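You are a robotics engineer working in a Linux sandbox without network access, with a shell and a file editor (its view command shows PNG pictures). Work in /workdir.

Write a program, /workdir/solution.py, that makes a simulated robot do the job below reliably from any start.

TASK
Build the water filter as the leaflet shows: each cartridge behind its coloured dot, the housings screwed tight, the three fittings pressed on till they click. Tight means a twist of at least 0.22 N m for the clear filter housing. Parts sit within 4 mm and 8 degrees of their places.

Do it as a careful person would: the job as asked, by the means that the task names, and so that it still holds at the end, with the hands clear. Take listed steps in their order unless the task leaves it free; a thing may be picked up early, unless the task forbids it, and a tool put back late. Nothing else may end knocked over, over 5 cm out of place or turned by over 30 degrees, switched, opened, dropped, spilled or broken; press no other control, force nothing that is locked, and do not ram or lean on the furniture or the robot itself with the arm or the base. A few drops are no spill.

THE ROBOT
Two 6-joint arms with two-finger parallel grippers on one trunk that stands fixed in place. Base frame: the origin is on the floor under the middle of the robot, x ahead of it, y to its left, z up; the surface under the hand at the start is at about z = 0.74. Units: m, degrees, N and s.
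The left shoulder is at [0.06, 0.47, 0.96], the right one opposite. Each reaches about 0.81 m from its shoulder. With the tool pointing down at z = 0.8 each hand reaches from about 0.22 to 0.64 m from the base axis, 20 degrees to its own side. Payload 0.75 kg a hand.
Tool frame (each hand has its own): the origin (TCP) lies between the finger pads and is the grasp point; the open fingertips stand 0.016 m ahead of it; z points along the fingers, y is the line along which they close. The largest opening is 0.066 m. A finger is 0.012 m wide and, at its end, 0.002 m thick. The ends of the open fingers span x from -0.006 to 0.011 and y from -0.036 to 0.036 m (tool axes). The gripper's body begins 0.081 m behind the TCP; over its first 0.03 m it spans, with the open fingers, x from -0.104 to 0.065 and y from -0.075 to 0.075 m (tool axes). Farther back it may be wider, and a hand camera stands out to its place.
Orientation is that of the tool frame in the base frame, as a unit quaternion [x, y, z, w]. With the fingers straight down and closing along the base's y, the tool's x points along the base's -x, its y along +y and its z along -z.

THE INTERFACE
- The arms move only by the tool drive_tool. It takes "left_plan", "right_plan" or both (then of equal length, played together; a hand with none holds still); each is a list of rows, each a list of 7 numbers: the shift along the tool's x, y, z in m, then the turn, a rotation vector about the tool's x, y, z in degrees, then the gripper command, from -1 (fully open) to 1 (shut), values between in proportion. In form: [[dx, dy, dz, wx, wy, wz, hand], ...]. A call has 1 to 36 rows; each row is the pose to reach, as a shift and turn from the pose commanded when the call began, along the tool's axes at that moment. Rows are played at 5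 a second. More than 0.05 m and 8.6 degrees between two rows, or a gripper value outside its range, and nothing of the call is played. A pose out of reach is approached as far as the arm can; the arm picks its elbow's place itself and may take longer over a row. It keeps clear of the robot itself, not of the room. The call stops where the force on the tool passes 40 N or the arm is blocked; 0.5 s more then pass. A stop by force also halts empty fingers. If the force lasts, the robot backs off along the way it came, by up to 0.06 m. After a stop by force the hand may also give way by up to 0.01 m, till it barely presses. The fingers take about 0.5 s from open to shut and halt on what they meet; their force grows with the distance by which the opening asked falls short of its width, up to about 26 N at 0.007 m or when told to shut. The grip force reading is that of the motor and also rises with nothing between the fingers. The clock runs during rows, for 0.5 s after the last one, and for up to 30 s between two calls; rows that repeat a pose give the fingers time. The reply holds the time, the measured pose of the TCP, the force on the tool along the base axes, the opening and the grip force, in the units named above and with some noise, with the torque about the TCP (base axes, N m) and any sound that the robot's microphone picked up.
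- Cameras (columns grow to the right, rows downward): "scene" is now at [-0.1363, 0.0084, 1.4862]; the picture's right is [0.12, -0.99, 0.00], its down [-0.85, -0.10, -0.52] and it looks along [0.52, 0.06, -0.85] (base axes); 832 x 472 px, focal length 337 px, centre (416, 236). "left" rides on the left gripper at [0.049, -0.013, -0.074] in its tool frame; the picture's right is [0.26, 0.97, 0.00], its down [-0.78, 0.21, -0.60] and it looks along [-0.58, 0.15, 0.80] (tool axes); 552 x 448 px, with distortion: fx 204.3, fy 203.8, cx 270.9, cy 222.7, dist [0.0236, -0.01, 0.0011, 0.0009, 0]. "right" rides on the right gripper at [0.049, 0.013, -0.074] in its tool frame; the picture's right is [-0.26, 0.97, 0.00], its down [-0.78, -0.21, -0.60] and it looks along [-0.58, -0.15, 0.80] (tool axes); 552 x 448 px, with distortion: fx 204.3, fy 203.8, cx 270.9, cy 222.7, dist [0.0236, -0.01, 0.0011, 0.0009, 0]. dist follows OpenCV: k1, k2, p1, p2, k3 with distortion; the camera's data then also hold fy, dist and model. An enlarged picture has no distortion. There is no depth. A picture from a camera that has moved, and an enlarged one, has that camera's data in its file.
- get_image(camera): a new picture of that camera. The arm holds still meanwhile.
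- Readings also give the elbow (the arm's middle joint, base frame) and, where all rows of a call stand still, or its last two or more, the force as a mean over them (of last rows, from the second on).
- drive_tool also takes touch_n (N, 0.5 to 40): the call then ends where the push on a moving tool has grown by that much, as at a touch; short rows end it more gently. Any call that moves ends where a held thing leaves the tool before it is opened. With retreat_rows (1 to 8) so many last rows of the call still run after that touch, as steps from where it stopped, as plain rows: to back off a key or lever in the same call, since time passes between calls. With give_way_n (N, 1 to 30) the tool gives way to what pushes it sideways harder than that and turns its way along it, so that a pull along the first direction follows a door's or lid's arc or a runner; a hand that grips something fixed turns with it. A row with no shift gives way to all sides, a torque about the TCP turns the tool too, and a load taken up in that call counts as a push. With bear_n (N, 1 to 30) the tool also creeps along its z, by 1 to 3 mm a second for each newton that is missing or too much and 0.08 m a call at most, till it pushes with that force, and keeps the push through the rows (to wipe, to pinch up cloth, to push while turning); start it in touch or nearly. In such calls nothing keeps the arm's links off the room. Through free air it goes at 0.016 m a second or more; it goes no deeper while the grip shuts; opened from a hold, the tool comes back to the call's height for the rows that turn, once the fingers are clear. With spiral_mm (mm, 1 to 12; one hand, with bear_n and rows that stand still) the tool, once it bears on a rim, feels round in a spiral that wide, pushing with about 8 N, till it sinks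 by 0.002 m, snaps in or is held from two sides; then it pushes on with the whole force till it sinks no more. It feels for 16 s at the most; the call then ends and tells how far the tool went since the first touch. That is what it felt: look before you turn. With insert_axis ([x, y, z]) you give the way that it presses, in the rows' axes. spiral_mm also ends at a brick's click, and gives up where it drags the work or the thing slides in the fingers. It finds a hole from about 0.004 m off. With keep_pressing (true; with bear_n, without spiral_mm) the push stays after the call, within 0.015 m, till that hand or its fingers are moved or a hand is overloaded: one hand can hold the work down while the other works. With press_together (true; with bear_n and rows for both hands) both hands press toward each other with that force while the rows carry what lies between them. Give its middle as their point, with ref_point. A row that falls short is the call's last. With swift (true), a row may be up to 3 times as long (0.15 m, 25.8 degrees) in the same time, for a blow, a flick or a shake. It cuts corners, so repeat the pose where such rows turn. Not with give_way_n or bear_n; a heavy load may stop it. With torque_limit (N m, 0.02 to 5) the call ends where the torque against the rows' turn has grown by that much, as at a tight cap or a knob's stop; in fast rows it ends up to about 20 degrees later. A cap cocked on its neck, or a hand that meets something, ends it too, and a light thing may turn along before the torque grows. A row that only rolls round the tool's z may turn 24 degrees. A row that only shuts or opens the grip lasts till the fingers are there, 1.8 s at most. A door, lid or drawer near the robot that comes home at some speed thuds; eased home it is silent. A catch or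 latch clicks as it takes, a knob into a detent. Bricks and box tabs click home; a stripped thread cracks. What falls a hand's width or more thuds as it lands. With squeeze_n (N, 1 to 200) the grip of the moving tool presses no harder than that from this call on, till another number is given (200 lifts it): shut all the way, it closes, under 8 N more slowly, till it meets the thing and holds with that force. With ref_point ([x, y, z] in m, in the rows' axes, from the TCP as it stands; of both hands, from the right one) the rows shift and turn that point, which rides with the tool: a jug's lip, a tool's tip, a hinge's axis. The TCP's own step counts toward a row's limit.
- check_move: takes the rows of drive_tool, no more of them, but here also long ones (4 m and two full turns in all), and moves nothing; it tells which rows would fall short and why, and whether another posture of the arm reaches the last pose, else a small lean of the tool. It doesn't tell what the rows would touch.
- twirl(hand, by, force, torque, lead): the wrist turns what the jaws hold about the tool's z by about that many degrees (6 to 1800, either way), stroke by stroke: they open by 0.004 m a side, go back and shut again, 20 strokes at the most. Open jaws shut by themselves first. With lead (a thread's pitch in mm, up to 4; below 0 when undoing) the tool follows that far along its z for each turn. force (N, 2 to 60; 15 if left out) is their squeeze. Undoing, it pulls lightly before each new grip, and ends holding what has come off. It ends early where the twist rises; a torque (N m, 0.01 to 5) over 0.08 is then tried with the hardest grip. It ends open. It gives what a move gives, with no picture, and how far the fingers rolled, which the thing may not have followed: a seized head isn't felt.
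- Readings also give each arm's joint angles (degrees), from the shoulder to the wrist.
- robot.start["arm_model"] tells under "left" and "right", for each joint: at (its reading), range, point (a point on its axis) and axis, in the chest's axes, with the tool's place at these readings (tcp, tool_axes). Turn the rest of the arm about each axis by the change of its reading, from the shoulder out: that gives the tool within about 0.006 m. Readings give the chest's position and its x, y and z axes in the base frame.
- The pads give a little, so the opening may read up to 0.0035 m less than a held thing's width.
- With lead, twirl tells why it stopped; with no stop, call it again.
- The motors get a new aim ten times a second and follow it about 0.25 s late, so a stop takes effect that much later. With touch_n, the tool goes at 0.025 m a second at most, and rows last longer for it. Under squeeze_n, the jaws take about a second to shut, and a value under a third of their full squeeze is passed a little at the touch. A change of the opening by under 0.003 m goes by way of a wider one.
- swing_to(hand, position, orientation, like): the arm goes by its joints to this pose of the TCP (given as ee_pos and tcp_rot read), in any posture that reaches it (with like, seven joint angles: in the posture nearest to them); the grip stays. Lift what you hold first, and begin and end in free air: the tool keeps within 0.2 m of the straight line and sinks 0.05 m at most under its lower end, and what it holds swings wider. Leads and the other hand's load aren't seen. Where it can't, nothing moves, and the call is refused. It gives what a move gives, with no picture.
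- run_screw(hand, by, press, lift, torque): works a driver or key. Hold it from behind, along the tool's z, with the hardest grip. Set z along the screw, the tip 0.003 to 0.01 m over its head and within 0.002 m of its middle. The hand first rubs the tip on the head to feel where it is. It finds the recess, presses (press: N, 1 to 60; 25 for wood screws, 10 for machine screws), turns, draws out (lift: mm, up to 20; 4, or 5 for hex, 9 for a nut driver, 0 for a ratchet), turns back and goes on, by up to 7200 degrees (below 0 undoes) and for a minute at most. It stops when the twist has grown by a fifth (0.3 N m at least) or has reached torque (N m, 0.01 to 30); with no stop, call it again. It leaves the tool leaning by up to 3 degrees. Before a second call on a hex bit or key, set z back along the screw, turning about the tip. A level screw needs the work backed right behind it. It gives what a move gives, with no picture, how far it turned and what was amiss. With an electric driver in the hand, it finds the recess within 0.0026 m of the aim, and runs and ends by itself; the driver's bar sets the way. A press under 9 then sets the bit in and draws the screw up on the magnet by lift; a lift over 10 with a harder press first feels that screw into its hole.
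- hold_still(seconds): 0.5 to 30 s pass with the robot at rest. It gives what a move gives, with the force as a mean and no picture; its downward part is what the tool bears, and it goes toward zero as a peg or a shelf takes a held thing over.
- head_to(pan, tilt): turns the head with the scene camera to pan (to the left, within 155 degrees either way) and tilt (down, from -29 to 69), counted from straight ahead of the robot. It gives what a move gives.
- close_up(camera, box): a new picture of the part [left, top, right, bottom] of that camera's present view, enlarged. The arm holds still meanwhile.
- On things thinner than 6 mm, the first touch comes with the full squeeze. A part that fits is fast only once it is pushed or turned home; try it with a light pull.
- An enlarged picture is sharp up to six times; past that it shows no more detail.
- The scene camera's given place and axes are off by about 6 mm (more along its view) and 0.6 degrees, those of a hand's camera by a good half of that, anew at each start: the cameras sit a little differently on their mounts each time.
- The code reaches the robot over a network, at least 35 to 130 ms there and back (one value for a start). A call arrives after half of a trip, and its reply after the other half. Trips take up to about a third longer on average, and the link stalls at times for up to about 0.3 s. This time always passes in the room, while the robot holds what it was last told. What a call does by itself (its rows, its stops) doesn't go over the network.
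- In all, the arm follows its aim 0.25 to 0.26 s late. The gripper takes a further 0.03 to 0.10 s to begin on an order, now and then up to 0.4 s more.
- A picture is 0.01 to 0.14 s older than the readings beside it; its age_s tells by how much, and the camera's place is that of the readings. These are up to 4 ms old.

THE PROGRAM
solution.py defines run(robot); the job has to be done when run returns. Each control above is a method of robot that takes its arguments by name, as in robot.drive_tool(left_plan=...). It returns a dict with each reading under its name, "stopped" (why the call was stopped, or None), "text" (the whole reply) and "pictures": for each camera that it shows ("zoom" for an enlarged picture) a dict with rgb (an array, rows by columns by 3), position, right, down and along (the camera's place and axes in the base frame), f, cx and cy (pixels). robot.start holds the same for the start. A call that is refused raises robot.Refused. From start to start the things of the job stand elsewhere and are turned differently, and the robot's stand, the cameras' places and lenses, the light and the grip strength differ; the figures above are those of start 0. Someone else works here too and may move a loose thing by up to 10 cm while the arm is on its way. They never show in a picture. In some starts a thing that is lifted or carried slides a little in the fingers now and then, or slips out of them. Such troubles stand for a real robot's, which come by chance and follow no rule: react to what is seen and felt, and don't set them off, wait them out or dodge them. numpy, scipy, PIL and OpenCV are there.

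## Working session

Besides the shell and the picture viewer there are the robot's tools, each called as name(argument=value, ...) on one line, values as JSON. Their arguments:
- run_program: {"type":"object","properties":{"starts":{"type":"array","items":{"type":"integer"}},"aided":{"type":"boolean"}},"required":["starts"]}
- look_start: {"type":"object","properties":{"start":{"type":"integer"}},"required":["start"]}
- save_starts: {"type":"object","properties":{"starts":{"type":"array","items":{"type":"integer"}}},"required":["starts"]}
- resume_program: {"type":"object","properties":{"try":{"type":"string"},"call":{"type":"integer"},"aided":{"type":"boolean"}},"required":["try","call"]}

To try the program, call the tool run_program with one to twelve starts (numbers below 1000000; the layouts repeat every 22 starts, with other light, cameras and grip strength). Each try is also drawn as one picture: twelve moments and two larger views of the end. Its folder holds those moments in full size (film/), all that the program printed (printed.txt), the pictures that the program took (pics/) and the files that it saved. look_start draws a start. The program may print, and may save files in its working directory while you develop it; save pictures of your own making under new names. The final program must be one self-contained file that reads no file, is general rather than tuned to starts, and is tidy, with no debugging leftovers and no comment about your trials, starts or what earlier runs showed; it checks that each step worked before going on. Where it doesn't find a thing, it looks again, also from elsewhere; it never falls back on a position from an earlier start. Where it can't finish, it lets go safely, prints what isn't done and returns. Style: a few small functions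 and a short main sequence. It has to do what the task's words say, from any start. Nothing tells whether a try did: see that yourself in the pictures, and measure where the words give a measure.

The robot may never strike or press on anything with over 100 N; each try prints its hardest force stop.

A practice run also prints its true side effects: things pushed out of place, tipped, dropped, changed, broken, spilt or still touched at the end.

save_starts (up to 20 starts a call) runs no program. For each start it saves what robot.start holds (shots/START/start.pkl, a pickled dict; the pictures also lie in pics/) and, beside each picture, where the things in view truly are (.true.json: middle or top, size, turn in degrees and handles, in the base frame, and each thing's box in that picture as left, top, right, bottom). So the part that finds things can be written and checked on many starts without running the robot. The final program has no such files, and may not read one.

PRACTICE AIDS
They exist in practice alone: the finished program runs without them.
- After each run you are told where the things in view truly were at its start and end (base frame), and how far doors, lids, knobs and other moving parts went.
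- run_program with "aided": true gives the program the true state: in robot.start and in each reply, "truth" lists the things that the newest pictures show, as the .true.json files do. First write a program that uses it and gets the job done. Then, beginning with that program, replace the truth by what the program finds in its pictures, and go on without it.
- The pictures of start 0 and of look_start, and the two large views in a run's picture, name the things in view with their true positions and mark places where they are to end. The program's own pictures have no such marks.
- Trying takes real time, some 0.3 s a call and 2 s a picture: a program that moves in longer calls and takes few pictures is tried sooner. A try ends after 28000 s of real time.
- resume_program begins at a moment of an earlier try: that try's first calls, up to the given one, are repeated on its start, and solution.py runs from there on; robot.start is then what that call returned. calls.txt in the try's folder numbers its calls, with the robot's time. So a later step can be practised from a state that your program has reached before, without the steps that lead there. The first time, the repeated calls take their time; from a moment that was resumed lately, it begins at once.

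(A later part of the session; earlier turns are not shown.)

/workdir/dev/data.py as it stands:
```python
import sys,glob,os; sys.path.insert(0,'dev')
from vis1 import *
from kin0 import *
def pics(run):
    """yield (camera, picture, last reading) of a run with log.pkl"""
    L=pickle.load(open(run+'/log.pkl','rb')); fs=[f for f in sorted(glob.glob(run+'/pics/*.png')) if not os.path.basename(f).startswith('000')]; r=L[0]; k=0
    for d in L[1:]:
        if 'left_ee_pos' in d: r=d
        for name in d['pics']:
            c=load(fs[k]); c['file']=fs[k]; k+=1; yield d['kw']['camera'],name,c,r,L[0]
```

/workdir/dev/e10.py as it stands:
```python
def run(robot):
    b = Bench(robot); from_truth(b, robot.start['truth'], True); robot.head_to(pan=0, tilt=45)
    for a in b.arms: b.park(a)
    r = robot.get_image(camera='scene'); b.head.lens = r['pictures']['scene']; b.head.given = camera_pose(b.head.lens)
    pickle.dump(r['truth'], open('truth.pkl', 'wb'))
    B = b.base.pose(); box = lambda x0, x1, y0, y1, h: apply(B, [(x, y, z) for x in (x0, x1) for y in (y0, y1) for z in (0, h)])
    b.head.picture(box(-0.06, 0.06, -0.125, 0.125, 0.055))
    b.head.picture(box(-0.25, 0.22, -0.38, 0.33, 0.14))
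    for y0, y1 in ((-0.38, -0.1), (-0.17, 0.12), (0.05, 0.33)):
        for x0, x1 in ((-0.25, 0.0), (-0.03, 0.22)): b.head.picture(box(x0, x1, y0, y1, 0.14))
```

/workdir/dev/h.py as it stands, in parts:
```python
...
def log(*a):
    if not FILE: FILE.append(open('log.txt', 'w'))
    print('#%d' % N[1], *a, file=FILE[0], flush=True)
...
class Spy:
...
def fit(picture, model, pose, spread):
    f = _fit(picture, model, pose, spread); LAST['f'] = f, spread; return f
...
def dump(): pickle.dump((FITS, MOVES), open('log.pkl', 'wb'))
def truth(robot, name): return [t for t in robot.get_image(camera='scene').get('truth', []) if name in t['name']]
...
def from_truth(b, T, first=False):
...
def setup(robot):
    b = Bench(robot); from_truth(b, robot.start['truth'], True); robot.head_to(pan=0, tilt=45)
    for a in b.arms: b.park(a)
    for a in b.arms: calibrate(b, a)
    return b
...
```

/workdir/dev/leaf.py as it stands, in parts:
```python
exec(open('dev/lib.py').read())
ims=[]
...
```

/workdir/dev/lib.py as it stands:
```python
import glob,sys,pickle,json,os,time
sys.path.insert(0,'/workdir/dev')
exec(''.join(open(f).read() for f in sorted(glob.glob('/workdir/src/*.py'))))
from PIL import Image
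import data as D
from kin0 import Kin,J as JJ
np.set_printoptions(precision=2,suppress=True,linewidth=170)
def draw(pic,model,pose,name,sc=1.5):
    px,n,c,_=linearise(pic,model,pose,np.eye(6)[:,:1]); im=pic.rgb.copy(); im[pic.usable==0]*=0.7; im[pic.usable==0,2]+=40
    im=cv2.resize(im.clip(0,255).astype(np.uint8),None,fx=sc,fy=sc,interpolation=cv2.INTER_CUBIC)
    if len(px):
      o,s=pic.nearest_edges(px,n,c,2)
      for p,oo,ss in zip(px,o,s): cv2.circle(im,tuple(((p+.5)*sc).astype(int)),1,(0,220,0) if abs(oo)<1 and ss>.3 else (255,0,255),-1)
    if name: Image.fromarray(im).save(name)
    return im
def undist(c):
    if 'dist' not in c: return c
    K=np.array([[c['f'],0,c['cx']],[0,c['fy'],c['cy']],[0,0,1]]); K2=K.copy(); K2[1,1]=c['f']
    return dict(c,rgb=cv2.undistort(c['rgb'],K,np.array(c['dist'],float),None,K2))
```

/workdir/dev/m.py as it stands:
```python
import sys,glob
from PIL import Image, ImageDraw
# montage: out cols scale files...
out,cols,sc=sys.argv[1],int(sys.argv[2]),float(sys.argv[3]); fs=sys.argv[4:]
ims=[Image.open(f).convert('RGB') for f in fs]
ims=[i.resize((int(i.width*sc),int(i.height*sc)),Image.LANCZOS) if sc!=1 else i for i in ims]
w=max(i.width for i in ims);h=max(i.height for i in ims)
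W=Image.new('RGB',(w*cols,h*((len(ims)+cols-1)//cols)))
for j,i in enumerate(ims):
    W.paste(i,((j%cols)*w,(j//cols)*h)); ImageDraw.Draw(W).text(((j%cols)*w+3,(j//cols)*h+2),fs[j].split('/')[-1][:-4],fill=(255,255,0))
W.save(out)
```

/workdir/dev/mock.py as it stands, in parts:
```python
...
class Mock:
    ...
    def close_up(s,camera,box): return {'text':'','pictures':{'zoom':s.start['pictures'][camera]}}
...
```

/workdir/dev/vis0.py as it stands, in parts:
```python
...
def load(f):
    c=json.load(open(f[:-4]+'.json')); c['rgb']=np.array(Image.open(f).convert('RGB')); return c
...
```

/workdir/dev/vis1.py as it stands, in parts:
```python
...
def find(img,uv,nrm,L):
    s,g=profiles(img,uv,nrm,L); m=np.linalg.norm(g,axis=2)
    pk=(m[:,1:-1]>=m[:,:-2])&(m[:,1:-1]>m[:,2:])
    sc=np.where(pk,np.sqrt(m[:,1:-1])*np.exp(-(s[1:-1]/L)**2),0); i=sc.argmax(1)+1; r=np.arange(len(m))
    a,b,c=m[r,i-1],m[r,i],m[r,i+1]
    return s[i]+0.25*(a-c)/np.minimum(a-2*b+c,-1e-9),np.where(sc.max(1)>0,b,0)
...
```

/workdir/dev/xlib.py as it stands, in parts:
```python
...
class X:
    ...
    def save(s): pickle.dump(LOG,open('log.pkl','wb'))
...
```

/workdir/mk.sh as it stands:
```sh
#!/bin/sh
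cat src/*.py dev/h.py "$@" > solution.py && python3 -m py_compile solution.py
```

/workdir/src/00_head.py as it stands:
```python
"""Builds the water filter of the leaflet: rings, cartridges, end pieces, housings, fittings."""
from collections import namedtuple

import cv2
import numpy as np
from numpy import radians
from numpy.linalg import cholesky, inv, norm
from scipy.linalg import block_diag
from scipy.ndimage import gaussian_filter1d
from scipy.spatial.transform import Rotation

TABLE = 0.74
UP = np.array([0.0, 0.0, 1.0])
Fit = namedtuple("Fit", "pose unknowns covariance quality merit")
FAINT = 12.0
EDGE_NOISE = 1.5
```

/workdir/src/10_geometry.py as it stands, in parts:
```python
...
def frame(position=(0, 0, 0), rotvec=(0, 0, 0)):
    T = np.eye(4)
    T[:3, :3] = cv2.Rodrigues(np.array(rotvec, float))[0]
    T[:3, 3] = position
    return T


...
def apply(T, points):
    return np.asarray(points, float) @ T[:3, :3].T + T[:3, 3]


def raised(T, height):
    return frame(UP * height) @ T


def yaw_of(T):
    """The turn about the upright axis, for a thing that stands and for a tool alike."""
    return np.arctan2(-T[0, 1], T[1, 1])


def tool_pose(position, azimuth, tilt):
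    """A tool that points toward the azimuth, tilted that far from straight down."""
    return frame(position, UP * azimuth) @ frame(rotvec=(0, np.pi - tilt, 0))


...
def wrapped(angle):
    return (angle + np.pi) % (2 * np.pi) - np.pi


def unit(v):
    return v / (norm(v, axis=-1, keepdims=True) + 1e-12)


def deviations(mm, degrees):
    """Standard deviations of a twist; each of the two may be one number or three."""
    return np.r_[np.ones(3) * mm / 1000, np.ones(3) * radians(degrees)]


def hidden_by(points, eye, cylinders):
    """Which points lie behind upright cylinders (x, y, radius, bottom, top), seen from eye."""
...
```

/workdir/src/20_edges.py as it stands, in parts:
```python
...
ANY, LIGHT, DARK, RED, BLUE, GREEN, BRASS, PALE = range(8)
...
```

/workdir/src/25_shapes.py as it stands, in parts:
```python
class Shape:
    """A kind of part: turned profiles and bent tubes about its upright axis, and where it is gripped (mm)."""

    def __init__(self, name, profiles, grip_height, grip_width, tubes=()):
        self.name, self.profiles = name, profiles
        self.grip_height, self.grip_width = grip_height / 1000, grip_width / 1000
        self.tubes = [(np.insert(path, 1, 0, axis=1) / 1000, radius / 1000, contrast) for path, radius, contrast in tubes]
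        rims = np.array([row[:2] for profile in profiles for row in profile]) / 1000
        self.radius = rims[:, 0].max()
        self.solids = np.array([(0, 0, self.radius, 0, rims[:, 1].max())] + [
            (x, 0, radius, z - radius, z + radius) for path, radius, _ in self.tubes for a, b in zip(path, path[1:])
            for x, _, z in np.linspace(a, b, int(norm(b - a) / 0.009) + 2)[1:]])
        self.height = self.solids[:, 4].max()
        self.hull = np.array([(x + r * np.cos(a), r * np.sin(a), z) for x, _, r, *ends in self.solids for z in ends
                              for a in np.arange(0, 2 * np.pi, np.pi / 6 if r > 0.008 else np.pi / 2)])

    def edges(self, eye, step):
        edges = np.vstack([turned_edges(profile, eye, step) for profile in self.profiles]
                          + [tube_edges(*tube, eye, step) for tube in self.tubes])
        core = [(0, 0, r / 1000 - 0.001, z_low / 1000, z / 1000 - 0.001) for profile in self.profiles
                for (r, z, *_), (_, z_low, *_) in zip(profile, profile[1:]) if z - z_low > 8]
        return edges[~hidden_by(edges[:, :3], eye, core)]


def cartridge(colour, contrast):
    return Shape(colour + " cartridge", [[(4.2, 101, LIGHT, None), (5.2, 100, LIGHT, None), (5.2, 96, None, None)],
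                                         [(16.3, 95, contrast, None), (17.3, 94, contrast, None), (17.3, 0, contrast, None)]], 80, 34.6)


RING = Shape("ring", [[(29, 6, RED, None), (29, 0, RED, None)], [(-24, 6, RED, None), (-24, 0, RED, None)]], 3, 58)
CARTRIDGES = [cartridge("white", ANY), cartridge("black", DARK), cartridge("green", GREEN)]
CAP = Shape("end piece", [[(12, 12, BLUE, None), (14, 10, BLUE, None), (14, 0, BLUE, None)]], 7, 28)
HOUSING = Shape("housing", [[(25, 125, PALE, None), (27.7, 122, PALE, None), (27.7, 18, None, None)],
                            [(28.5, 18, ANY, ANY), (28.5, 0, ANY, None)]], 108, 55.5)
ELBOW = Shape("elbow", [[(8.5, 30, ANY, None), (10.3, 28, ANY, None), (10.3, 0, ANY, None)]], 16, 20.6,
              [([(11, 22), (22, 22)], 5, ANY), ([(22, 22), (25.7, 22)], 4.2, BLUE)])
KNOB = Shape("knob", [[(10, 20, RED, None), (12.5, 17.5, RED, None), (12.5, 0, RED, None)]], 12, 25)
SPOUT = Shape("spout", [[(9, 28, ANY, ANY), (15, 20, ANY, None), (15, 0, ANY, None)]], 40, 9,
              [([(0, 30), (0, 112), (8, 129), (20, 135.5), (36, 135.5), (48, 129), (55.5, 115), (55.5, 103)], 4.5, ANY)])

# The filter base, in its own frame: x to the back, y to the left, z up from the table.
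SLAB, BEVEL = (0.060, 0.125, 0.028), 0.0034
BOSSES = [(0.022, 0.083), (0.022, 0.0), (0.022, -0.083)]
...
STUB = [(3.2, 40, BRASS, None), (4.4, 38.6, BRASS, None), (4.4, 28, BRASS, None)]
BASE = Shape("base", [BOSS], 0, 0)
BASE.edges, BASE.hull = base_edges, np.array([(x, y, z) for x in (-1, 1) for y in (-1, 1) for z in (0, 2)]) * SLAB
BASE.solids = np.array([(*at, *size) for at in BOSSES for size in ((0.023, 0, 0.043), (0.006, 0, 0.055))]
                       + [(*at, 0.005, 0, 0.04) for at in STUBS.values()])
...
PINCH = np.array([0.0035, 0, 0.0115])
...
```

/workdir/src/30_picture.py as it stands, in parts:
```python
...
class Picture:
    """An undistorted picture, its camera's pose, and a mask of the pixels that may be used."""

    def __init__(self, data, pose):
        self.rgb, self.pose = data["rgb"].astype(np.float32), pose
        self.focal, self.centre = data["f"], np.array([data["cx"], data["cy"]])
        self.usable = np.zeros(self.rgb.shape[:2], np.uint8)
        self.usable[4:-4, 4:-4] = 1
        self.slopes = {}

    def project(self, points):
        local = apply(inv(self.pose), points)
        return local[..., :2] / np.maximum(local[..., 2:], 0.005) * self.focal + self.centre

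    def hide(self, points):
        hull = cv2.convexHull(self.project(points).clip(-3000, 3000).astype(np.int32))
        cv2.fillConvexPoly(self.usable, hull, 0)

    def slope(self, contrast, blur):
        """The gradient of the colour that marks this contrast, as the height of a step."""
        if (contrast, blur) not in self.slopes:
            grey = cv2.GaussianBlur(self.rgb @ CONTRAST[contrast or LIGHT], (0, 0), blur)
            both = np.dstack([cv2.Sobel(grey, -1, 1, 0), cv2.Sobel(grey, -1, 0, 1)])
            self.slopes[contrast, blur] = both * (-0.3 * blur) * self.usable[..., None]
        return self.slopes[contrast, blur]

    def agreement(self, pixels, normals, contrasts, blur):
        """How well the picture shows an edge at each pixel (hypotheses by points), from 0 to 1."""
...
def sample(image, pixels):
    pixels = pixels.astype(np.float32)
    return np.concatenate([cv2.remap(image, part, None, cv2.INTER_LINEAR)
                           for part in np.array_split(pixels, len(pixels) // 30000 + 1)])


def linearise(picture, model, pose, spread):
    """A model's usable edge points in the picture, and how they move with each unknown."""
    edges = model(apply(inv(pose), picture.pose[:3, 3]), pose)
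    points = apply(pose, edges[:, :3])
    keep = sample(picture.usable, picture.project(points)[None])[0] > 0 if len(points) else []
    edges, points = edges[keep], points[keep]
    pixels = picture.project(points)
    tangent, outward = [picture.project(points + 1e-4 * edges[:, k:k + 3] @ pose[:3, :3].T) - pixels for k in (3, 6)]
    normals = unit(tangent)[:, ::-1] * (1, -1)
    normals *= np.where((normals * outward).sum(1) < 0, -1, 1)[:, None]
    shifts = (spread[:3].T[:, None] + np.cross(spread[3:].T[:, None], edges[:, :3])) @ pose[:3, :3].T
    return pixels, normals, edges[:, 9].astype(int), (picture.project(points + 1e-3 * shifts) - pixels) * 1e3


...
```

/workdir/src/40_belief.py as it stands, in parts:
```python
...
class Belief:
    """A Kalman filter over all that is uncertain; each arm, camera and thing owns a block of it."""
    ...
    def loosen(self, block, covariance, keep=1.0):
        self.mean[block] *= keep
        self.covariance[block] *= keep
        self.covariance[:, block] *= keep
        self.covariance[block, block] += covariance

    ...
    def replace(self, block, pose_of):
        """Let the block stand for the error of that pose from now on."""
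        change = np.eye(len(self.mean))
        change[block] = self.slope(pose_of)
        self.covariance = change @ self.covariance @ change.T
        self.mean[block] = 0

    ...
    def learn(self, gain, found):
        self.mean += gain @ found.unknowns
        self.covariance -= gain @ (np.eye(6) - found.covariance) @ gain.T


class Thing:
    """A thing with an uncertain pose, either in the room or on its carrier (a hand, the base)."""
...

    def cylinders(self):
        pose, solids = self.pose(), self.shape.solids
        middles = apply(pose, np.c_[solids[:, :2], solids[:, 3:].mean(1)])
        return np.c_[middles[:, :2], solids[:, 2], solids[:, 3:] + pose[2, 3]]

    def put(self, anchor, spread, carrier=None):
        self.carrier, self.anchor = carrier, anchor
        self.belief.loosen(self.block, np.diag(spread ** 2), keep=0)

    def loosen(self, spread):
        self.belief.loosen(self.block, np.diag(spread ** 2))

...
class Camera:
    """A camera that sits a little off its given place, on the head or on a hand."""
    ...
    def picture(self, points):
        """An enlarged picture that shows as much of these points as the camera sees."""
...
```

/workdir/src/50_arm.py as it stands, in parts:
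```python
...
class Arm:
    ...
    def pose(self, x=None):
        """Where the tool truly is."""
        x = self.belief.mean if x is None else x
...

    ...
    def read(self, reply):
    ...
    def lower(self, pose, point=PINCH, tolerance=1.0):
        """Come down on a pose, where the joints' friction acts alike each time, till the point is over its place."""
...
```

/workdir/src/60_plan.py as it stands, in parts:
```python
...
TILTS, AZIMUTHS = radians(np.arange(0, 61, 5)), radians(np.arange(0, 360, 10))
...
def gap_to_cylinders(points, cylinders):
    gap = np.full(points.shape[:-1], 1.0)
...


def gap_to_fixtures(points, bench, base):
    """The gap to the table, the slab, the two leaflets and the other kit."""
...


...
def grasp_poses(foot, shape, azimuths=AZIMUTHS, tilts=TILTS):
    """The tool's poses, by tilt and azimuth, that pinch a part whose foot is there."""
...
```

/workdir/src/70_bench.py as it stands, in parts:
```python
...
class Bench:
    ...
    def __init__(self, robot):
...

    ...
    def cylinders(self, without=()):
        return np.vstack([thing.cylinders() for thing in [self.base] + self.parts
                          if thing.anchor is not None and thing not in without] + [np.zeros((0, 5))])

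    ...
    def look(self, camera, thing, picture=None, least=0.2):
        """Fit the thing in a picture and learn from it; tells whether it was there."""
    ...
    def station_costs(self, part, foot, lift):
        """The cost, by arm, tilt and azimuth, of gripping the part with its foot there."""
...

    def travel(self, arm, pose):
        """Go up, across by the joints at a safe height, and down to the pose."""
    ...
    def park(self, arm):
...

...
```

View /tmp/a.jpg

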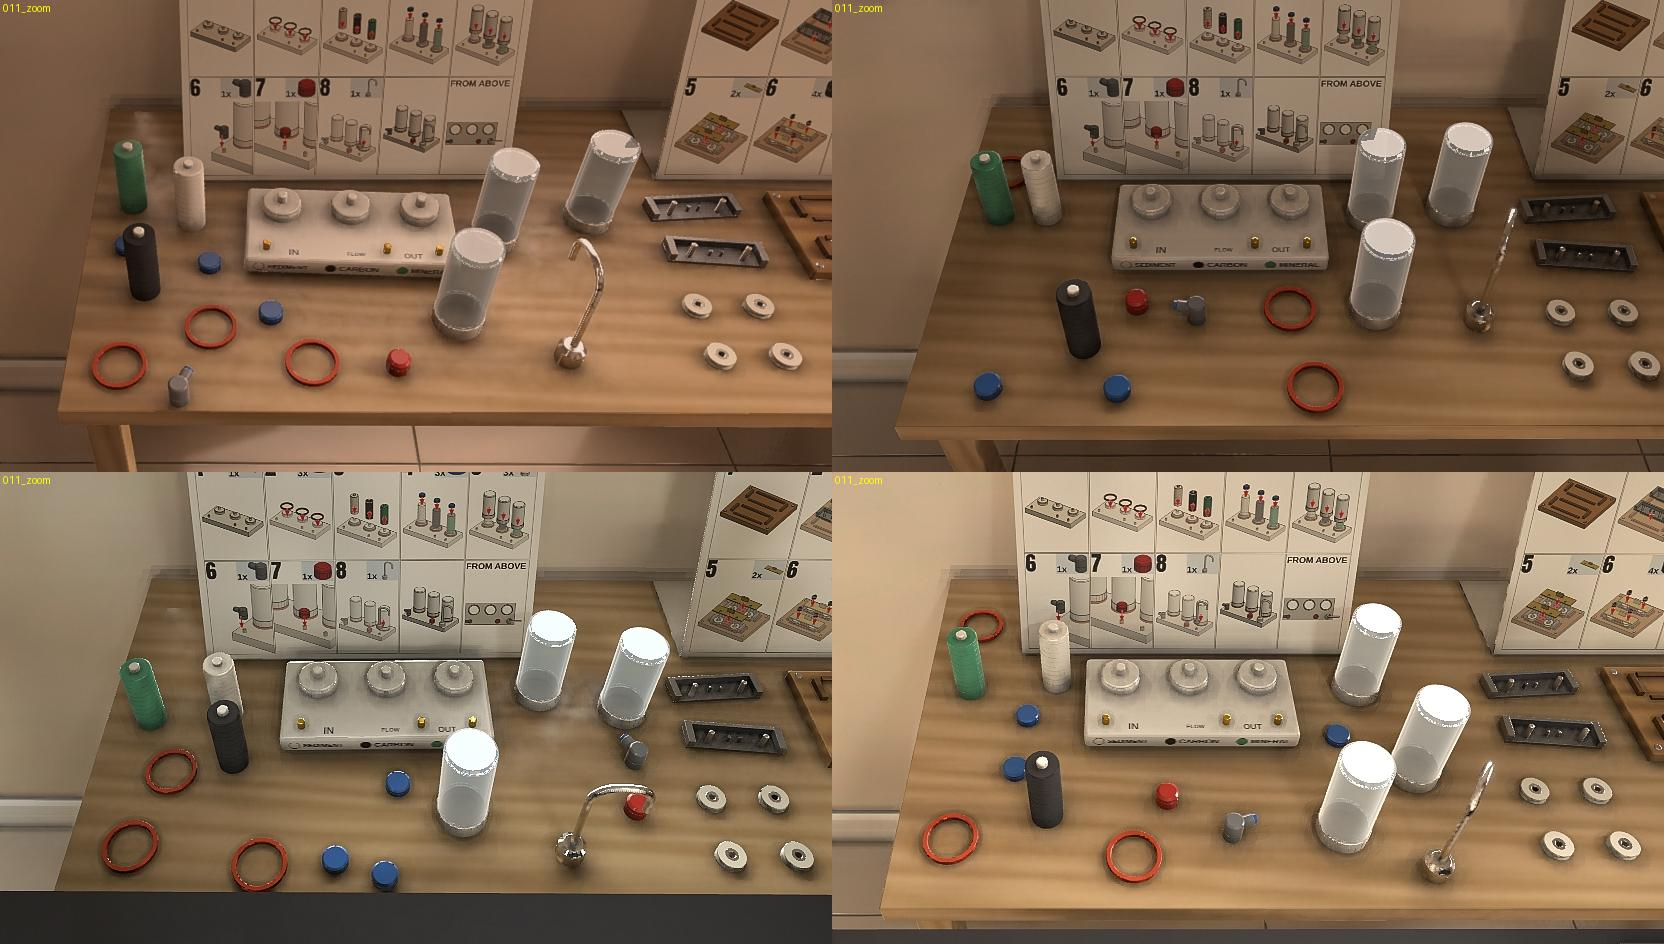

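```bash
cd /workdir && cat > dev/sv.py <<'E'
exec(open('dev/lib.py').read())
def loadpic(f):
    d=json.load(open(f[:-4]+'.json')); d['rgb']=np.array(Image.open(f).convert('RGB')); return d
def truth_parts(T):
    out=[]
    for t in T:
        for sh in [RING,CAP,HOUSING,*CARTRIDGES,ELBOW,KNOB,SPOUT,BASE]:
            if sh.name in t['name'] and t['centre'][0]>0:
                yaw=radians(t['yaw']+{ELBOW:180,BASE:90}.get(sh,0)); off={'elbow':.0077,'spout':.0225}.get(sh.name,0)
                out.append((sh,frame((t['centre'][0]-off*np.cos(yaw),t['centre'][1]-off*np.sin(yaw),TABLE),UP*yaw)))
    return out
def scene(run):
    """pictures of an 018 run with the camera calibrated on the true poses"""
    P=[loadpic(f) for f in sorted(glob.glob(run+'/pics/01*_zoom.png'))]; parts=truth_parts(pickle.load(open(run+'/truth.pkl','rb')))
    cache=run+'/cam.npy'
    if not os.path.exists(cache):
        class R: start={'pictures':{'scene':P[0]}}
        B=Belief(); cam=Camera(R,B,'scene',deviations(np.array([5,5,9]),0.6))
        for k,shapes in ((0,[BASE]),(1,[RING,CAP,KNOB,CARTRIDGES[2]])):
            for sh,T in parts:
                if sh in shapes:
                    th=Thing(B,sh); th.put(T,deviations(np.array([.4,.4,.01]),np.array([.01,.01,.4]))); pic=Picture(P[k],cam.pose())
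                    spread,gain=B.spread(lambda x: pic.pose@inv(cam.pose(x))@th.pose(x),deviations(.25,.12))
                    f=fit(pic,lambda eye,pose: sh.edges(eye,0.003),th.pose(),spread)
                    if f.quality>.25: B.learn(gain,f)
        np.save(cache,cam.pose())
    return P,np.load(cache),parts
RUNS=sorted(glob.glob('runs/018_start*'))
E
cat > dev/t2.py <<'E'
exec(open('dev/sv.py').read())
rows={}
for run in RUNS:
    P,C,parts=scene(run); pic=Picture(P[1],C); B=[T for s,T in parts if s is BASE][0]
    col=lambda T,p: np.median(sample(pic.rgb,pic.project(apply(T,np.array(p)/1000))[None])[0],0)
    white=col(B,[(-25,y,28) for y in range(-110,110,10)])
    add=lambda n,c: rows.setdefault(n,[]).append(np.r_[c/white/(c/white).sum(),(c/white).mean()])
    rows.setdefault('white',[]).append(np.r_[white/white.sum(),white.mean()/255])
    add('wood',col(B,[(-100,y,0) for y in range(-300,300,10)]))
    for k,y in enumerate((104,22,-61)): add('dot%d'%k,col(B,[(-60,y,14)]))
    for s,T in parts:
        if s is RING: add(s.name,col(T,[(26.5*np.cos(a),26.5*np.sin(a),5) for a in range(12)]))
        elif s is not BASE:
            h=s.solids[0,4]*1000; add(s.name,col(T,[(0,0,z) for z in np.linspace(.1,.9,7)*h]))
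            if s is HOUSING: add('housing top',col(T,[(0,0,125)]))
for n,r in rows.items(): print('%16s'%n,*np.percentile(r,[10,50,90],axis=0))
ims=[]
for run in RUNS[:3]:
    P,C,parts=scene(run)
    for sh in (RING,CAP,HOUSING,CARTRIDGES[0],CARTRIDGES[1],ELBOW,KNOB,SPOUT):
        T=[T for s,T in parts if s is sh][0]
        k=max(range(2,8),key=lambda k:np.minimum(*(lambda p:(p.min(),(np.array([832,472])-p).min()))(Picture(P[k],C).project(apply(T,sh.hull)))))
        pic=Picture(P[k],C); im=draw(pic,lambda e,p: sh.edges(e,0.003),T,None,2); px=pic.project(apply(T,sh.hull))*2; c=(px.min(0)+px.max(0))/2; w=np.ptp(px,axis=0).max()*1.2
        ims.append(cv2.resize(cv2.getRectSubPix(im,(int(w),int(w)),tuple(c.tolist())),(210,210),interpolation=cv2.INTER_AREA))
Image.fromarray(np.vstack([np.hstack(ims[k:k+8]) for k in range(0,24,8)])).save('/tmp/a.jpg',quality=90)
E
time python3 dev/t2.py
```

```text
           white [0.36 0.33 0.27 0.49] [0.37 0.34 0.29 0.7 ] [0.39 0.34 0.3  0.77]
            wood [0.38 0.33 0.26 0.59] [0.39 0.34 0.27 0.6 ] [0.4  0.34 0.29 0.66]
            dot0 [0.34 0.33 0.29 0.31] [0.36 0.33 0.31 0.49] [0.38 0.33 0.33 0.68]
            dot1 [0.44 0.33 0.11 0.07] [0.5  0.34 0.16 0.08] [0.56 0.35 0.23 0.12]
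            dot2 [0.25 0.4  0.28 0.2 ] [0.29 0.42 0.3  0.25] [0.31 0.42 0.33 0.35]
            ring [0.54 0.24 0.16 0.43] [0.58 0.24 0.17 0.49] [0.6  0.26 0.21 0.57]
 white cartridge [0.34 0.33 0.31 0.62] [0.34 0.33 0.33 0.78] [0.35 0.34 0.33 1.05]
       end piece [0.17 0.3  0.45 0.43] [0.19 0.3  0.51 0.54] [0.24 0.31 0.53 0.67]
 black cartridge [0.33 0.32 0.31 0.15] [0.34 0.33 0.33 0.2 ] [0.36 0.33 0.35 0.28]
 green cartridge [0.23 0.42 0.32 0.26] [0.24 0.43 0.33 0.4 ] [0.24 0.44 0.34 0.5 ]
         housing [0.31 0.33 0.32 0.42] [0.32 0.33 0.35 0.68] [0.34 0.34 0.36 0.94]
     housing top [0.3  0.33 0.35 0.88] [0.31 0.33 0.36 1.25] [0.32 0.33 0.38 1.84]
           elbow [0.32 0.33 0.31 0.27] [0.33 0.33 0.35 0.42] [0.36 0.33 0.36 0.61]
            knob [0.48 0.19 0.17 0.37] [0.62 0.2  0.18 0.55] [0.63 0.26 0.26 0.64]
           spout [0.34 0.33 0.3  0.34] [0.36 0.33 0.31 0.46] [0.36 0.34 0.32 0.58]
real	0m45.703s
user	0m49.185s
sys	0m2.258s
```

View /tmp/a.jpg

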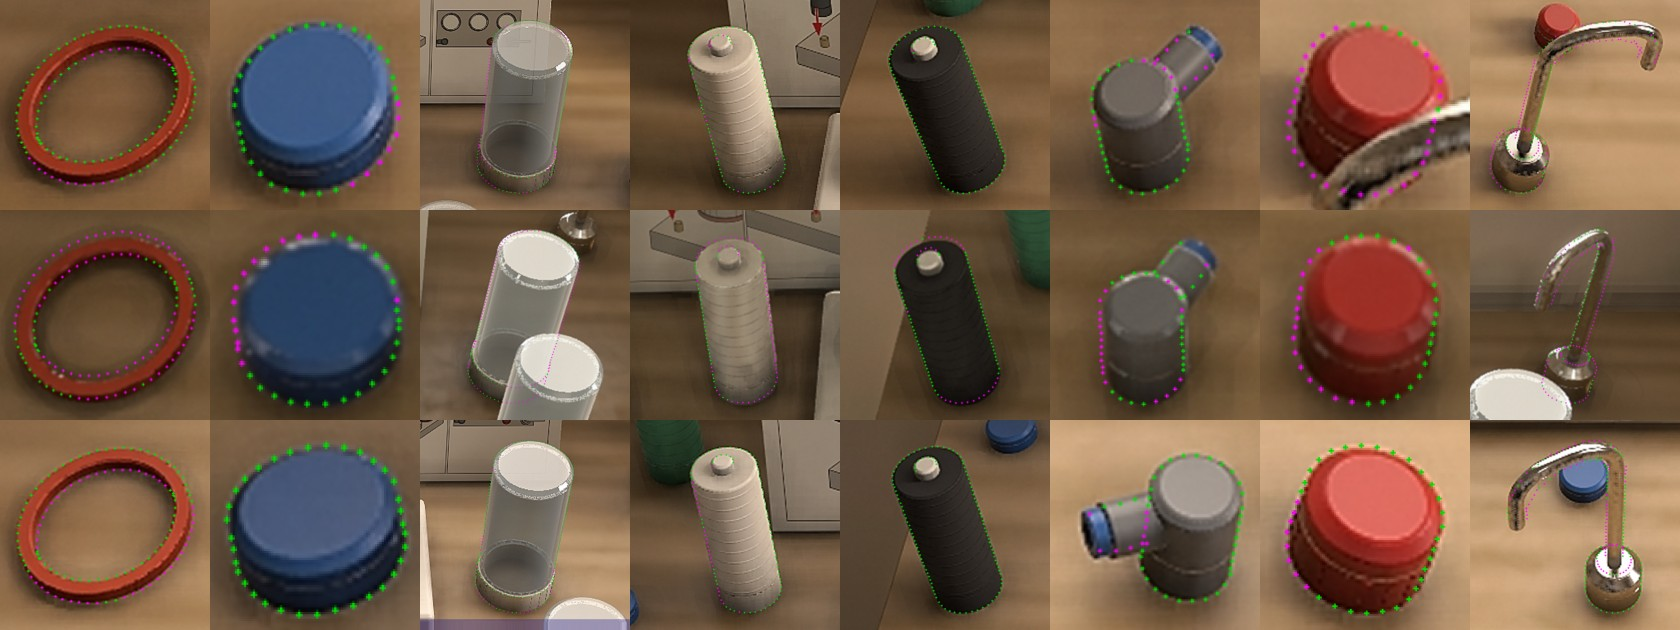

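```bash
cd /workdir && python3 - <<'E'
p='src/30_picture.py'; s=open(p).read()
s=s.replace('''    def __init__(self, data, pose):
        self.rgb, self.pose = data["rgb"].astype(np.float32), pose
''','''    def __init__(self, data, pose, white=None):
        self.rgb, self.pose, self.white = data["rgb"].astype(np.float32), pose, white
''')
s=s.replace('''    def slope(self, contrast, blur):
''','''    def likeness(self, points, colour):
        """How like that colour the picture is at each point (hypotheses by points), from 0 to 1."""
        pixels = self.project(points)
        rgb = sample(self.rgb, pixels) / self.white + 0.01
        shares = rgb[..., ::2] / rgb.sum(-1, keepdims=True)
        off = ((shares - (colour.red, colour.blue)) ** 2).sum(-1) / colour.hue_spread ** 2
        return np.exp(-off / 2 - (np.log(rgb.mean(-1) / colour.light) / colour.light_spread) ** 2 / 2) * sample(self.usable, pixels)

    def normals(self, edges, pose):
        points = apply(pose, edges[:, :3])
        tangent, outward = [self.project(points + 1e-4 * edges[:, k:k + 3] @ pose[:3, :3].T) - self.project(points) for k in (3, 6)]
        normals = unit(tangent)[:, ::-1] * (1, -1)
        return normals * np.where((normals * outward).sum(1) < 0, -1, 1)[:, None]

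    def slope(self, contrast, blur):
''')
s=s.replace('''    tangent, outward = [picture.project(points + 1e-4 * edges[:, k:k + 3] @ pose[:3, :3].T) - pixels for k in (3, 6)]
    normals = unit(tangent)[:, ::-1] * (1, -1)
    normals *= np.where((normals * outward).sum(1) < 0, -1, 1)[:, None]
''','')
s=s.replace("return pixels, normals, edges[:, 9].astype(int), (picture","return pixels, picture.normals(edges, pose), edges[:, 9].astype(int), (picture")
open(p,'w').write(s)

p='src/00_head.py'; s=open(p).read()
s=s.replace('''FAINT =''','''Colour = namedtuple("Colour", "red blue hue_spread light light_spread")
FAINT =''')
open(p,'w').write(s)

p='src/25_shapes.py'; s=open(p).read()
s=s.replace('''    def __init__(self, name, profiles, grip_height, grip_width, tubes=()):
        self.name, self.profiles = name, profiles
''','''    def __init__(self, name, colour, profiles, grip_height, grip_width, tubes=()):
        self.name, self.colour, self.profiles = name, colour, profiles
''')
s=s.replace('''        self.hull = np.array([(x + r''','''        self.skin = np.outer(np.linspace(0.1, 0.9, 7), UP * rims[:, 1].max())
        self.hull = np.array([(x + r''')
s=s.replace('''def cartridge(colour, contrast):
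    return Shape(colour + " cartridge", [[''','''def cartridge(name, colour, contrast):
    return Shape(name + " cartridge", colour, [[''')
s=s.replace('Shape("ring", ','Shape("ring", Colour(0.57, 0.18, 0.08, 0.5, 0.8), ')
s=s.replace('''[cartridge("white", ANY), cartridge("black", DARK), cartridge("green", GREEN)]''','''[cartridge("white", WHITE, ANY), cartridge("black", Colour(0.34, 0.33, 0.06, 0.19, 0.45), DARK),
              cartridge("green", Colour(0.24, 0.33, 0.05, 0.38, 0.7), GREEN)]''')
s=s.replace('Shape("end piece", ','Shape("end piece", Colour(0.19, 0.5, 0.08, 0.5, 0.8), ')
s=s.replace('Shape("housing", ','Shape("housing", Colour(0.32, 0.35, 0.04, 0.75, 0.8), ')
s=s.replace('Shape("elbow", ','Shape("elbow", Colour(0.33, 0.35, 0.035, 0.4, 0.55), ')
s=s.replace('Shape("knob", ','Shape("knob", Colour(0.61, 0.19, 0.08, 0.5, 0.8), ')
s=s.replace('Shape("spout", ','Shape("spout", Colour(0.35, 0.32, 0.09, 0.5, 2), ')
s=s.replace('Shape("base", ','Shape("base", WHITE, ')
s=s.replace('RING = Shape','WHITE = Colour(0.338, 0.33, 0.03, 0.85, 0.5)\nRING = Shape')
s=s.replace('CARTRIDGES = [','RING.skin = np.array([(0.0265 * np.cos(a), 0.0265 * np.sin(a), 0.004) for a in np.arange(10) * np.pi / 5])\nCARTRIDGES = [')
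s=s.replace('BASE.solids =','BASE.skin = np.array([(-0.022, y, SLAB[2]) for y in np.linspace(-0.11, 0.11, 12)])\nBASE.solids =')
s=s.replace("[([(11, 22), (22, 22)], 5, ANY), ([(22, 22), (25.7, 22)], 4.2, BLUE)]","[([(11, 21), (22, 21)], 6.8, ANY), ([(22, 21), (25.7, 21)], 5.8, BLUE)]")
open(p,'w').write(s)
E
cat > src/35_detect.py <<'E'


# ---------------------------------------------------------------- finding things on the table

def visible_edges(picture, shape, blockers):
    """The shape's edge model for this picture, less what upright cylinders hide."""
    def model(eye, pose):
        edges = shape.edges(eye, np.clip(5 * norm(eye) / picture.focal, 0.0007, 0.003))
        return edges[~hidden_by(apply(pose, edges[:, :3]), picture.pose[:3, 3], blockers)]
    return model


def outline_merits(picture, edges, pose, spots):
    """How well the edges show with the pose shifted to each spot."""
    pixels = picture.project(apply(pose, edges[:, :3]) + (spots - pose[:3, 3])[:, None])
    return picture.agreement(pixels, picture.normals(edges, pose), edges[:, 9].astype(int), 1.5).mean(1)


def likely_spots(picture, shape, spots, count):
    """The few spots where the shape's colour and the outline of its body show best."""
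    eye = picture.pose[:3, 3]
    likeness = picture.likeness(spots[:, None] + shape.skin, shape.colour).mean(1)
    spots, merit = spots[likeness > 0.25], np.sqrt(likeness[likeness > 0.25])
    tiles = np.round(spots[:, :2] / 0.06) @ (1, 1000)
    for tile in np.unique(tiles):
        middle = spots[tiles == tile].mean(0)
        edges = shape.edges(eye - middle, 0.004)
        body = edges[norm(edges[:, :2], axis=1) < shape.radius + 0.001] if shape.tubes else edges
        merit[tiles == tile] *= outline_merits(picture, body, frame(middle), spots[tiles == tile])
    best = []
    while len(best) < count and merit.max(initial=0) > 0.08:
        best.append(spots[merit.argmax()])
        merit[norm(spots - best[-1], axis=1) < 0.012] = 0
    return best


def judge(picture, shape, spot, blockers):
    """The shape's best pose near a spot, and how sure it is that it stands there."""
    eye, model = picture.pose[:3, 3], visible_edges(picture, shape, blockers)
    poses = [frame(spot, UP * yaw) for yaw in (radians(np.arange(0, 360, 6)) if shape.tubes else [0])]
    pose = max(poses, key=lambda T: outline_merits(picture, shape.edges(apply(inv(T), eye), 0.002), T, spot[None]))
    found = fit(picture, model, pose, np.diag(deviations(1.5, 4 * bool(shape.tubes) + 0.1))[:, [0, 1, 5]])
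    skin = apply(found.pose, shape.skin)
    seen = ~hidden_by(skin, eye, blockers)
    likeness = picture.likeness(skin[None], shape.colour)[0] @ seen / max(seen.sum(), 0.6 * len(skin))
    return found.quality * np.sqrt(likeness), found.pose


def detect(picture, shapes, spots, blockers):
    """The sure finds of these shapes as (shape, pose); tall things first, as they hide others."""
    finds, eye = [], picture.pose[:3, 3]
    for shape in [shape for shape in EASIEST_FIRST if shape in shapes]:
        free = spots[gap_to_cylinders(spots, blockers) > shape.radius - 0.004]
        free = free[~hidden_by(free + UP * shape.skin[-1, 2], eye, blockers) | (shape is RING)]
        for _, pose in [find for find in sorted([judge(picture, shape, spot, blockers) for spot in likely_spots(
                picture, shape, free, shapes.count(shape) + 3)], key=lambda find: -find[0]) if find[0] > SURE]:
            room = gap_to_cylinders(pose[None, :3, 3], blockers)[0] > shape.radius - 0.004
            if room and sum(kind is shape for kind, _ in finds) < shapes.count(shape):
                finds.append((shape, pose))
                blockers = np.vstack([blockers, shape.cylinders(pose)])
    return finds
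E
python3 - <<'E'
p='/workdir/src/25_shapes.py'; s=open(p).read()
s=s.replace('''    def edges(self, eye, step):
''','''    def cylinders(self, pose):
        middles = apply(pose, np.c_[self.solids[:, :2], self.solids[:, 3:].mean(1)])
        return np.c_[middles[:, :2], self.solids[:, 2], self.solids[:, 3:] + pose[2, 3]]

    def edges(self, eye, step):
''')
s=s.replace("\n# The filter base, in","EASIEST_FIRST = [*CARTRIDGES[:0:-1], CAP, KNOB, HOUSING, CARTRIDGES[0], RING, ELBOW, SPOUT]\n\n# The filter base, in")
open(p,'w').write(s)
p='/workdir/src/40_belief.py'; s=open(p).read()
a=s.index("    def cylinders(self):"); b=s.index("    def put(")
s=s[:a]+s[b:]; open(p,'w').write(s)
p='/workdir/src/70_bench.py'; s=open(p).read()
s=s.replace("thing.cylinders() for","thing.shape.cylinders(thing.pose()) for"); open(p,'w').write(s)
p='/workdir/src/00_head.py'; s=open(p).read()
s=s.replace("FAINT =","SURE = 0.25\nFAINT ="); open(p,'w').write(s)
E
cat > dev/t3.py <<'E'
exec(open('dev/sv.py').read())
ALL=[RING,CAP,HOUSING]*3+CARTRIDGES+[ELBOW,KNOB,SPOUT]; J=[]; _judge=judge
def judge(p,sh,spot,bl): r=_judge(p,sh,spot,bl); J.append((sh,*r)); return r
good={};bad={}
for run in RUNS:
    P,C,parts=scene(run); pic=Picture(P[1],C); B=[T for s,T in parts if s is BASE][0]; t=time.time(); J.clear()
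    pic.white=np.median(sample(pic.rgb,pic.project(apply(B,BASE.skin))[None])[0],0)
    spots=apply(B,np.mgrid[-.245:.22:.003,-.37:.32:.003,0:1].reshape(3,-1).T); spots=spots[gap_to_fixtures(spots+UP*.02,B,B)>0.012]
    finds=detect(pic,ALL,spots,BASE.cylinders(B)); t=time.time()-t
    err=lambda sh,T: min([(norm((T-U)[:3,3])*1000,abs(np.degrees(wrapped(yaw_of(T)-yaw_of(U))))*bool(sh.tubes)) for s,U in parts if s is sh] or [(999,0)])
    for sh in EASIEST_FIRST:
        good.setdefault(sh.name,[]).extend(max([q for s,q,T in J if s is sh and norm((T-U)[:3,3])<.006]+[0]) for s,U in parts if s is sh)
        bad.setdefault(sh.name,[]).append(max([q for s,q,T in J if s is sh and err(sh,T)[0]>8]+[0]))
    print(run[-2:],'%.1fs'%t,len(finds),[(sh.name,*np.round(err(sh,T)).tolist()) for sh,T in finds if err(sh,T)[0]>4 or err(sh,T)[1]>8])
for n in good: print('%16s'%n,np.sort(good[n])[:5],'med %.2f'%np.median(good[n]),'false',np.sort(bad[n])[::-1][:4])
E
python3 dev/t3.py
```

```text
22 19.7s 13 [('spout', 2.0, 115.0)]
23 18.9s 13 [('spout', 203.0, 32.0)]
24 18.8s 14 [('elbow', 1.0, 27.0)]
25 16.8s 13 [('housing', 4.0, 0.0)]
26 19.3s 13 []
27 18.0s 10 []
28 20.0s 14 [('elbow', 1.0, 175.0)]
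29 15.8s 14 [('elbow', 1.0, 29.0), ('spout', 177.0, 110.0)]
30 13.7s 13 []
31 13.5s 14 [('spout', 2.0, 140.0)]
32 12.5s 13 []
39 12.9s 13 [('white cartridge', 7.0, 0.0), ('spout', 3.0, 112.0)]
 green cartridge [0.43 0.51 0.52 0.54 0.55] med 0.55 false [0.38 0.38 0.37 0.37]
 black cartridge [0.45 0.46 0.47 0.49 0.5 ] med 0.53 false [0.4  0.37 0.35 0.34]
       end piece [0.   0.18 0.2  0.28 0.31] med 0.43 false [0.12 0.09 0.07 0.06]
            knob [0.14 0.15 0.16 0.17 0.18] med 0.20 false [0.16 0.09 0.09 0.07]
         housing [0.28 0.31 0.33 0.34 0.35] med 0.43 false [0.34 0.33 0.31 0.31]
 white cartridge [0.33 0.38 0.4  0.4  0.42] med 0.44 false [0.42 0.42 0.39 0.39]
            ring [0.   0.37 0.39 0.39 0.39] med 0.42 false [0.06 0.06 0.05 0.04]
           elbow [0.18 0.19 0.2  0.21 0.21] med 0.29 false [0.21 0.17 0.16 0.16]
           spout [0. 0. 0. 0. 0.] med 0.23 false [0.27 0.26 0.25 0.24]
```

```bash
cd /workdir && ls -d runs/003* runs/006*; ls runs/003*/pics/*zoom.png runs/006*/pics/*zoom.png | wc -l; python3 dev/m.py /tmp/a.jpg 8 0.36 $(ls runs/003*/pics/*zoom.png runs/006*/pics/*zoom.png | head -40)
```

```text
runs/003_start0
runs/006_start0
27
```

View /tmp/a.jpg

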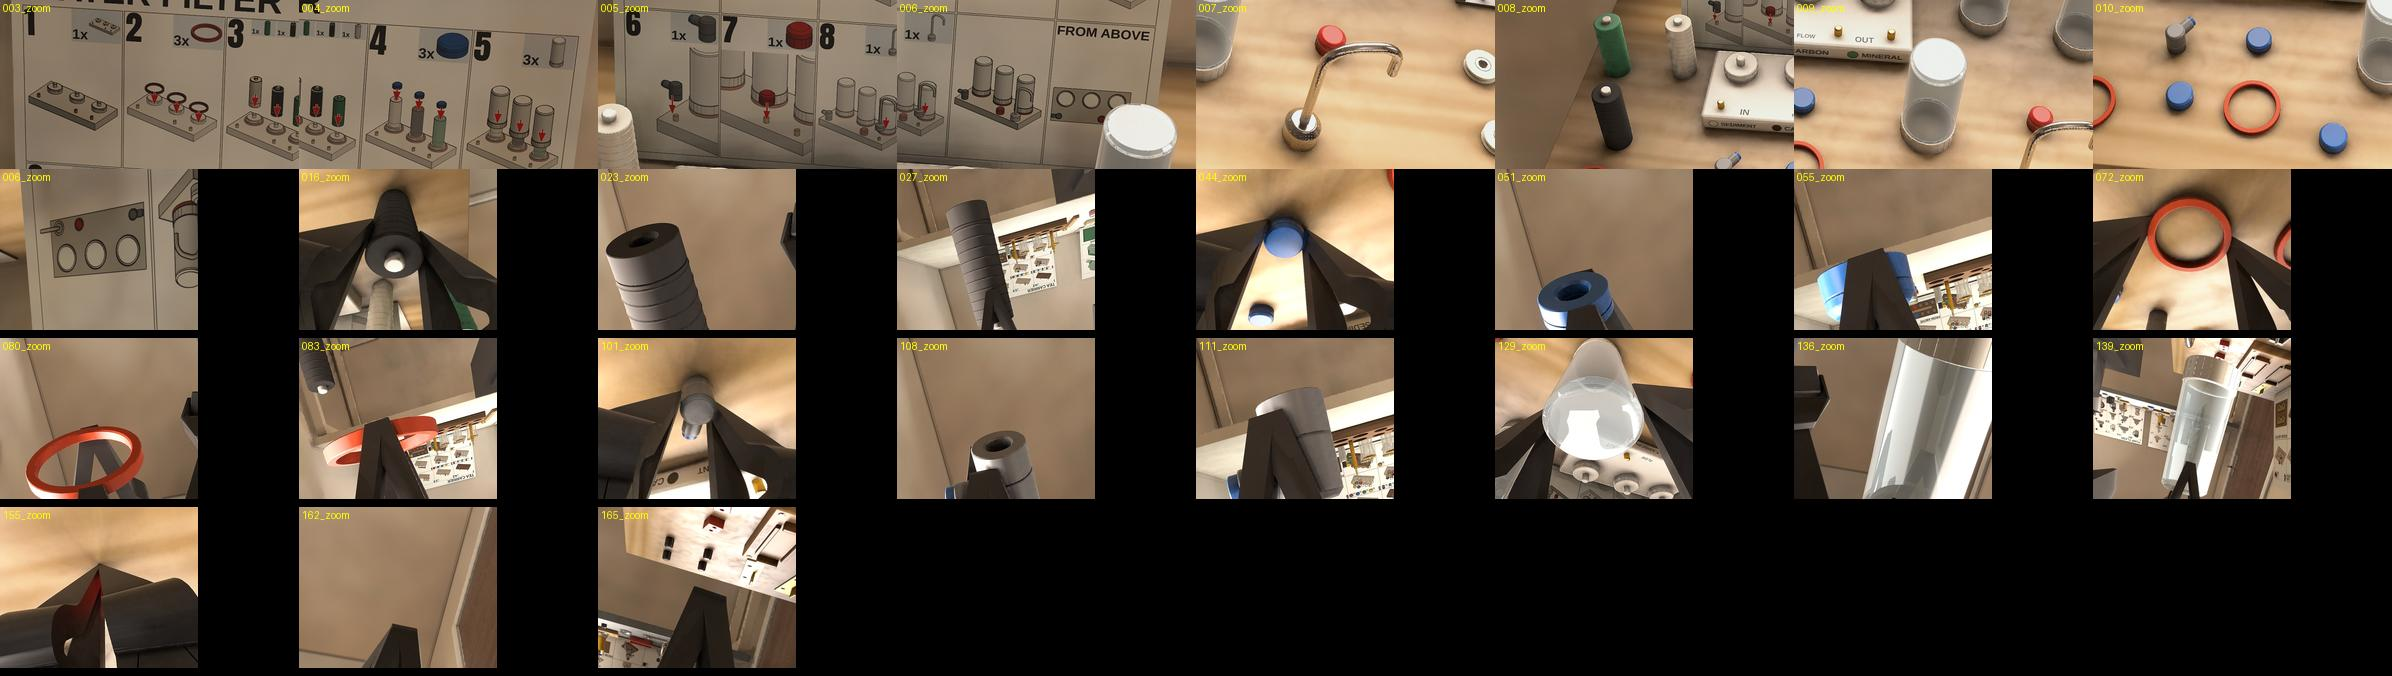

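```bash
cd /workdir && cat > dev/e11.py <<'E'
def run(robot):
    try:
        b = setup(Spy(robot)); from_truth(b, truth(b.robot, '')); pickle.dump(truth(b.robot, ''), open('truth.pkl', 'wb')); wide = []
        for a in b.arms:
            g = np.sign(a.shoulder[1]); B = b.base.pose()[:3, 3]
            for x, y, az in ((-0.2, 0.25, 0), (-0.1, 0.1, 50), (0, 0.33, -90), (-0.15, 0.08, -20)):
                b.travel(a, tool_pose(B + (x, y * g, 0.26), radians(az) * g, 0))
                p = b.robot.close_up(camera=a.side, box=[0, 0, 552, 448]); wide.append((N[1], a.camera.pose(), a.pose(), b.base.pose()))
            b.park(a)
        pickle.dump(wide, open('wide.pkl', 'wb'))
        for shape in [RING, CAP, HOUSING, *CARTRIDGES[:2], ELBOW, KNOB, SPOUT]:
            part = [p for p in b.parts if p.shape is shape and p.anchor is not None][0]; foot = part.pose()[:3, 3]
            C = b.station_costs(part, foot + UP * 0.02, 0.05) + 2 * abs(TILTS[:, None] - 0.35); last = None
            for k in range(4 if shape.tubes else 2):
                i, t, z = np.unravel_index(C.argmin(), C.shape); a = b.arms[i]
                if not np.isfinite(C.min()): break
                C += 30 * (abs(wrapped(AZIMUTHS - AZIMUTHS[z])) < 0.9)
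                if last not in (None, a): b.park(last)
                T = grasp_poses(part.pose()[:3, 3], shape, [AZIMUTHS[z]], [TILTS[t]])[0, 0]; last = a
                b.travel(a, raised(T, shape.height - shape.grip_height + 0.06)); part.loosen(deviations(np.array([2, 2, 0]), 0)); b.look(a.camera, part)
                a.lower(raised(T, shape.height - shape.grip_height + 0.025), PINCH, 0.004); b.look(a.camera, part)
            if last: b.park(last)
    finally: dump()
E
./mk.sh dev/e11.py && python3 dev/mock.py 9
```

```text
mock ok
```

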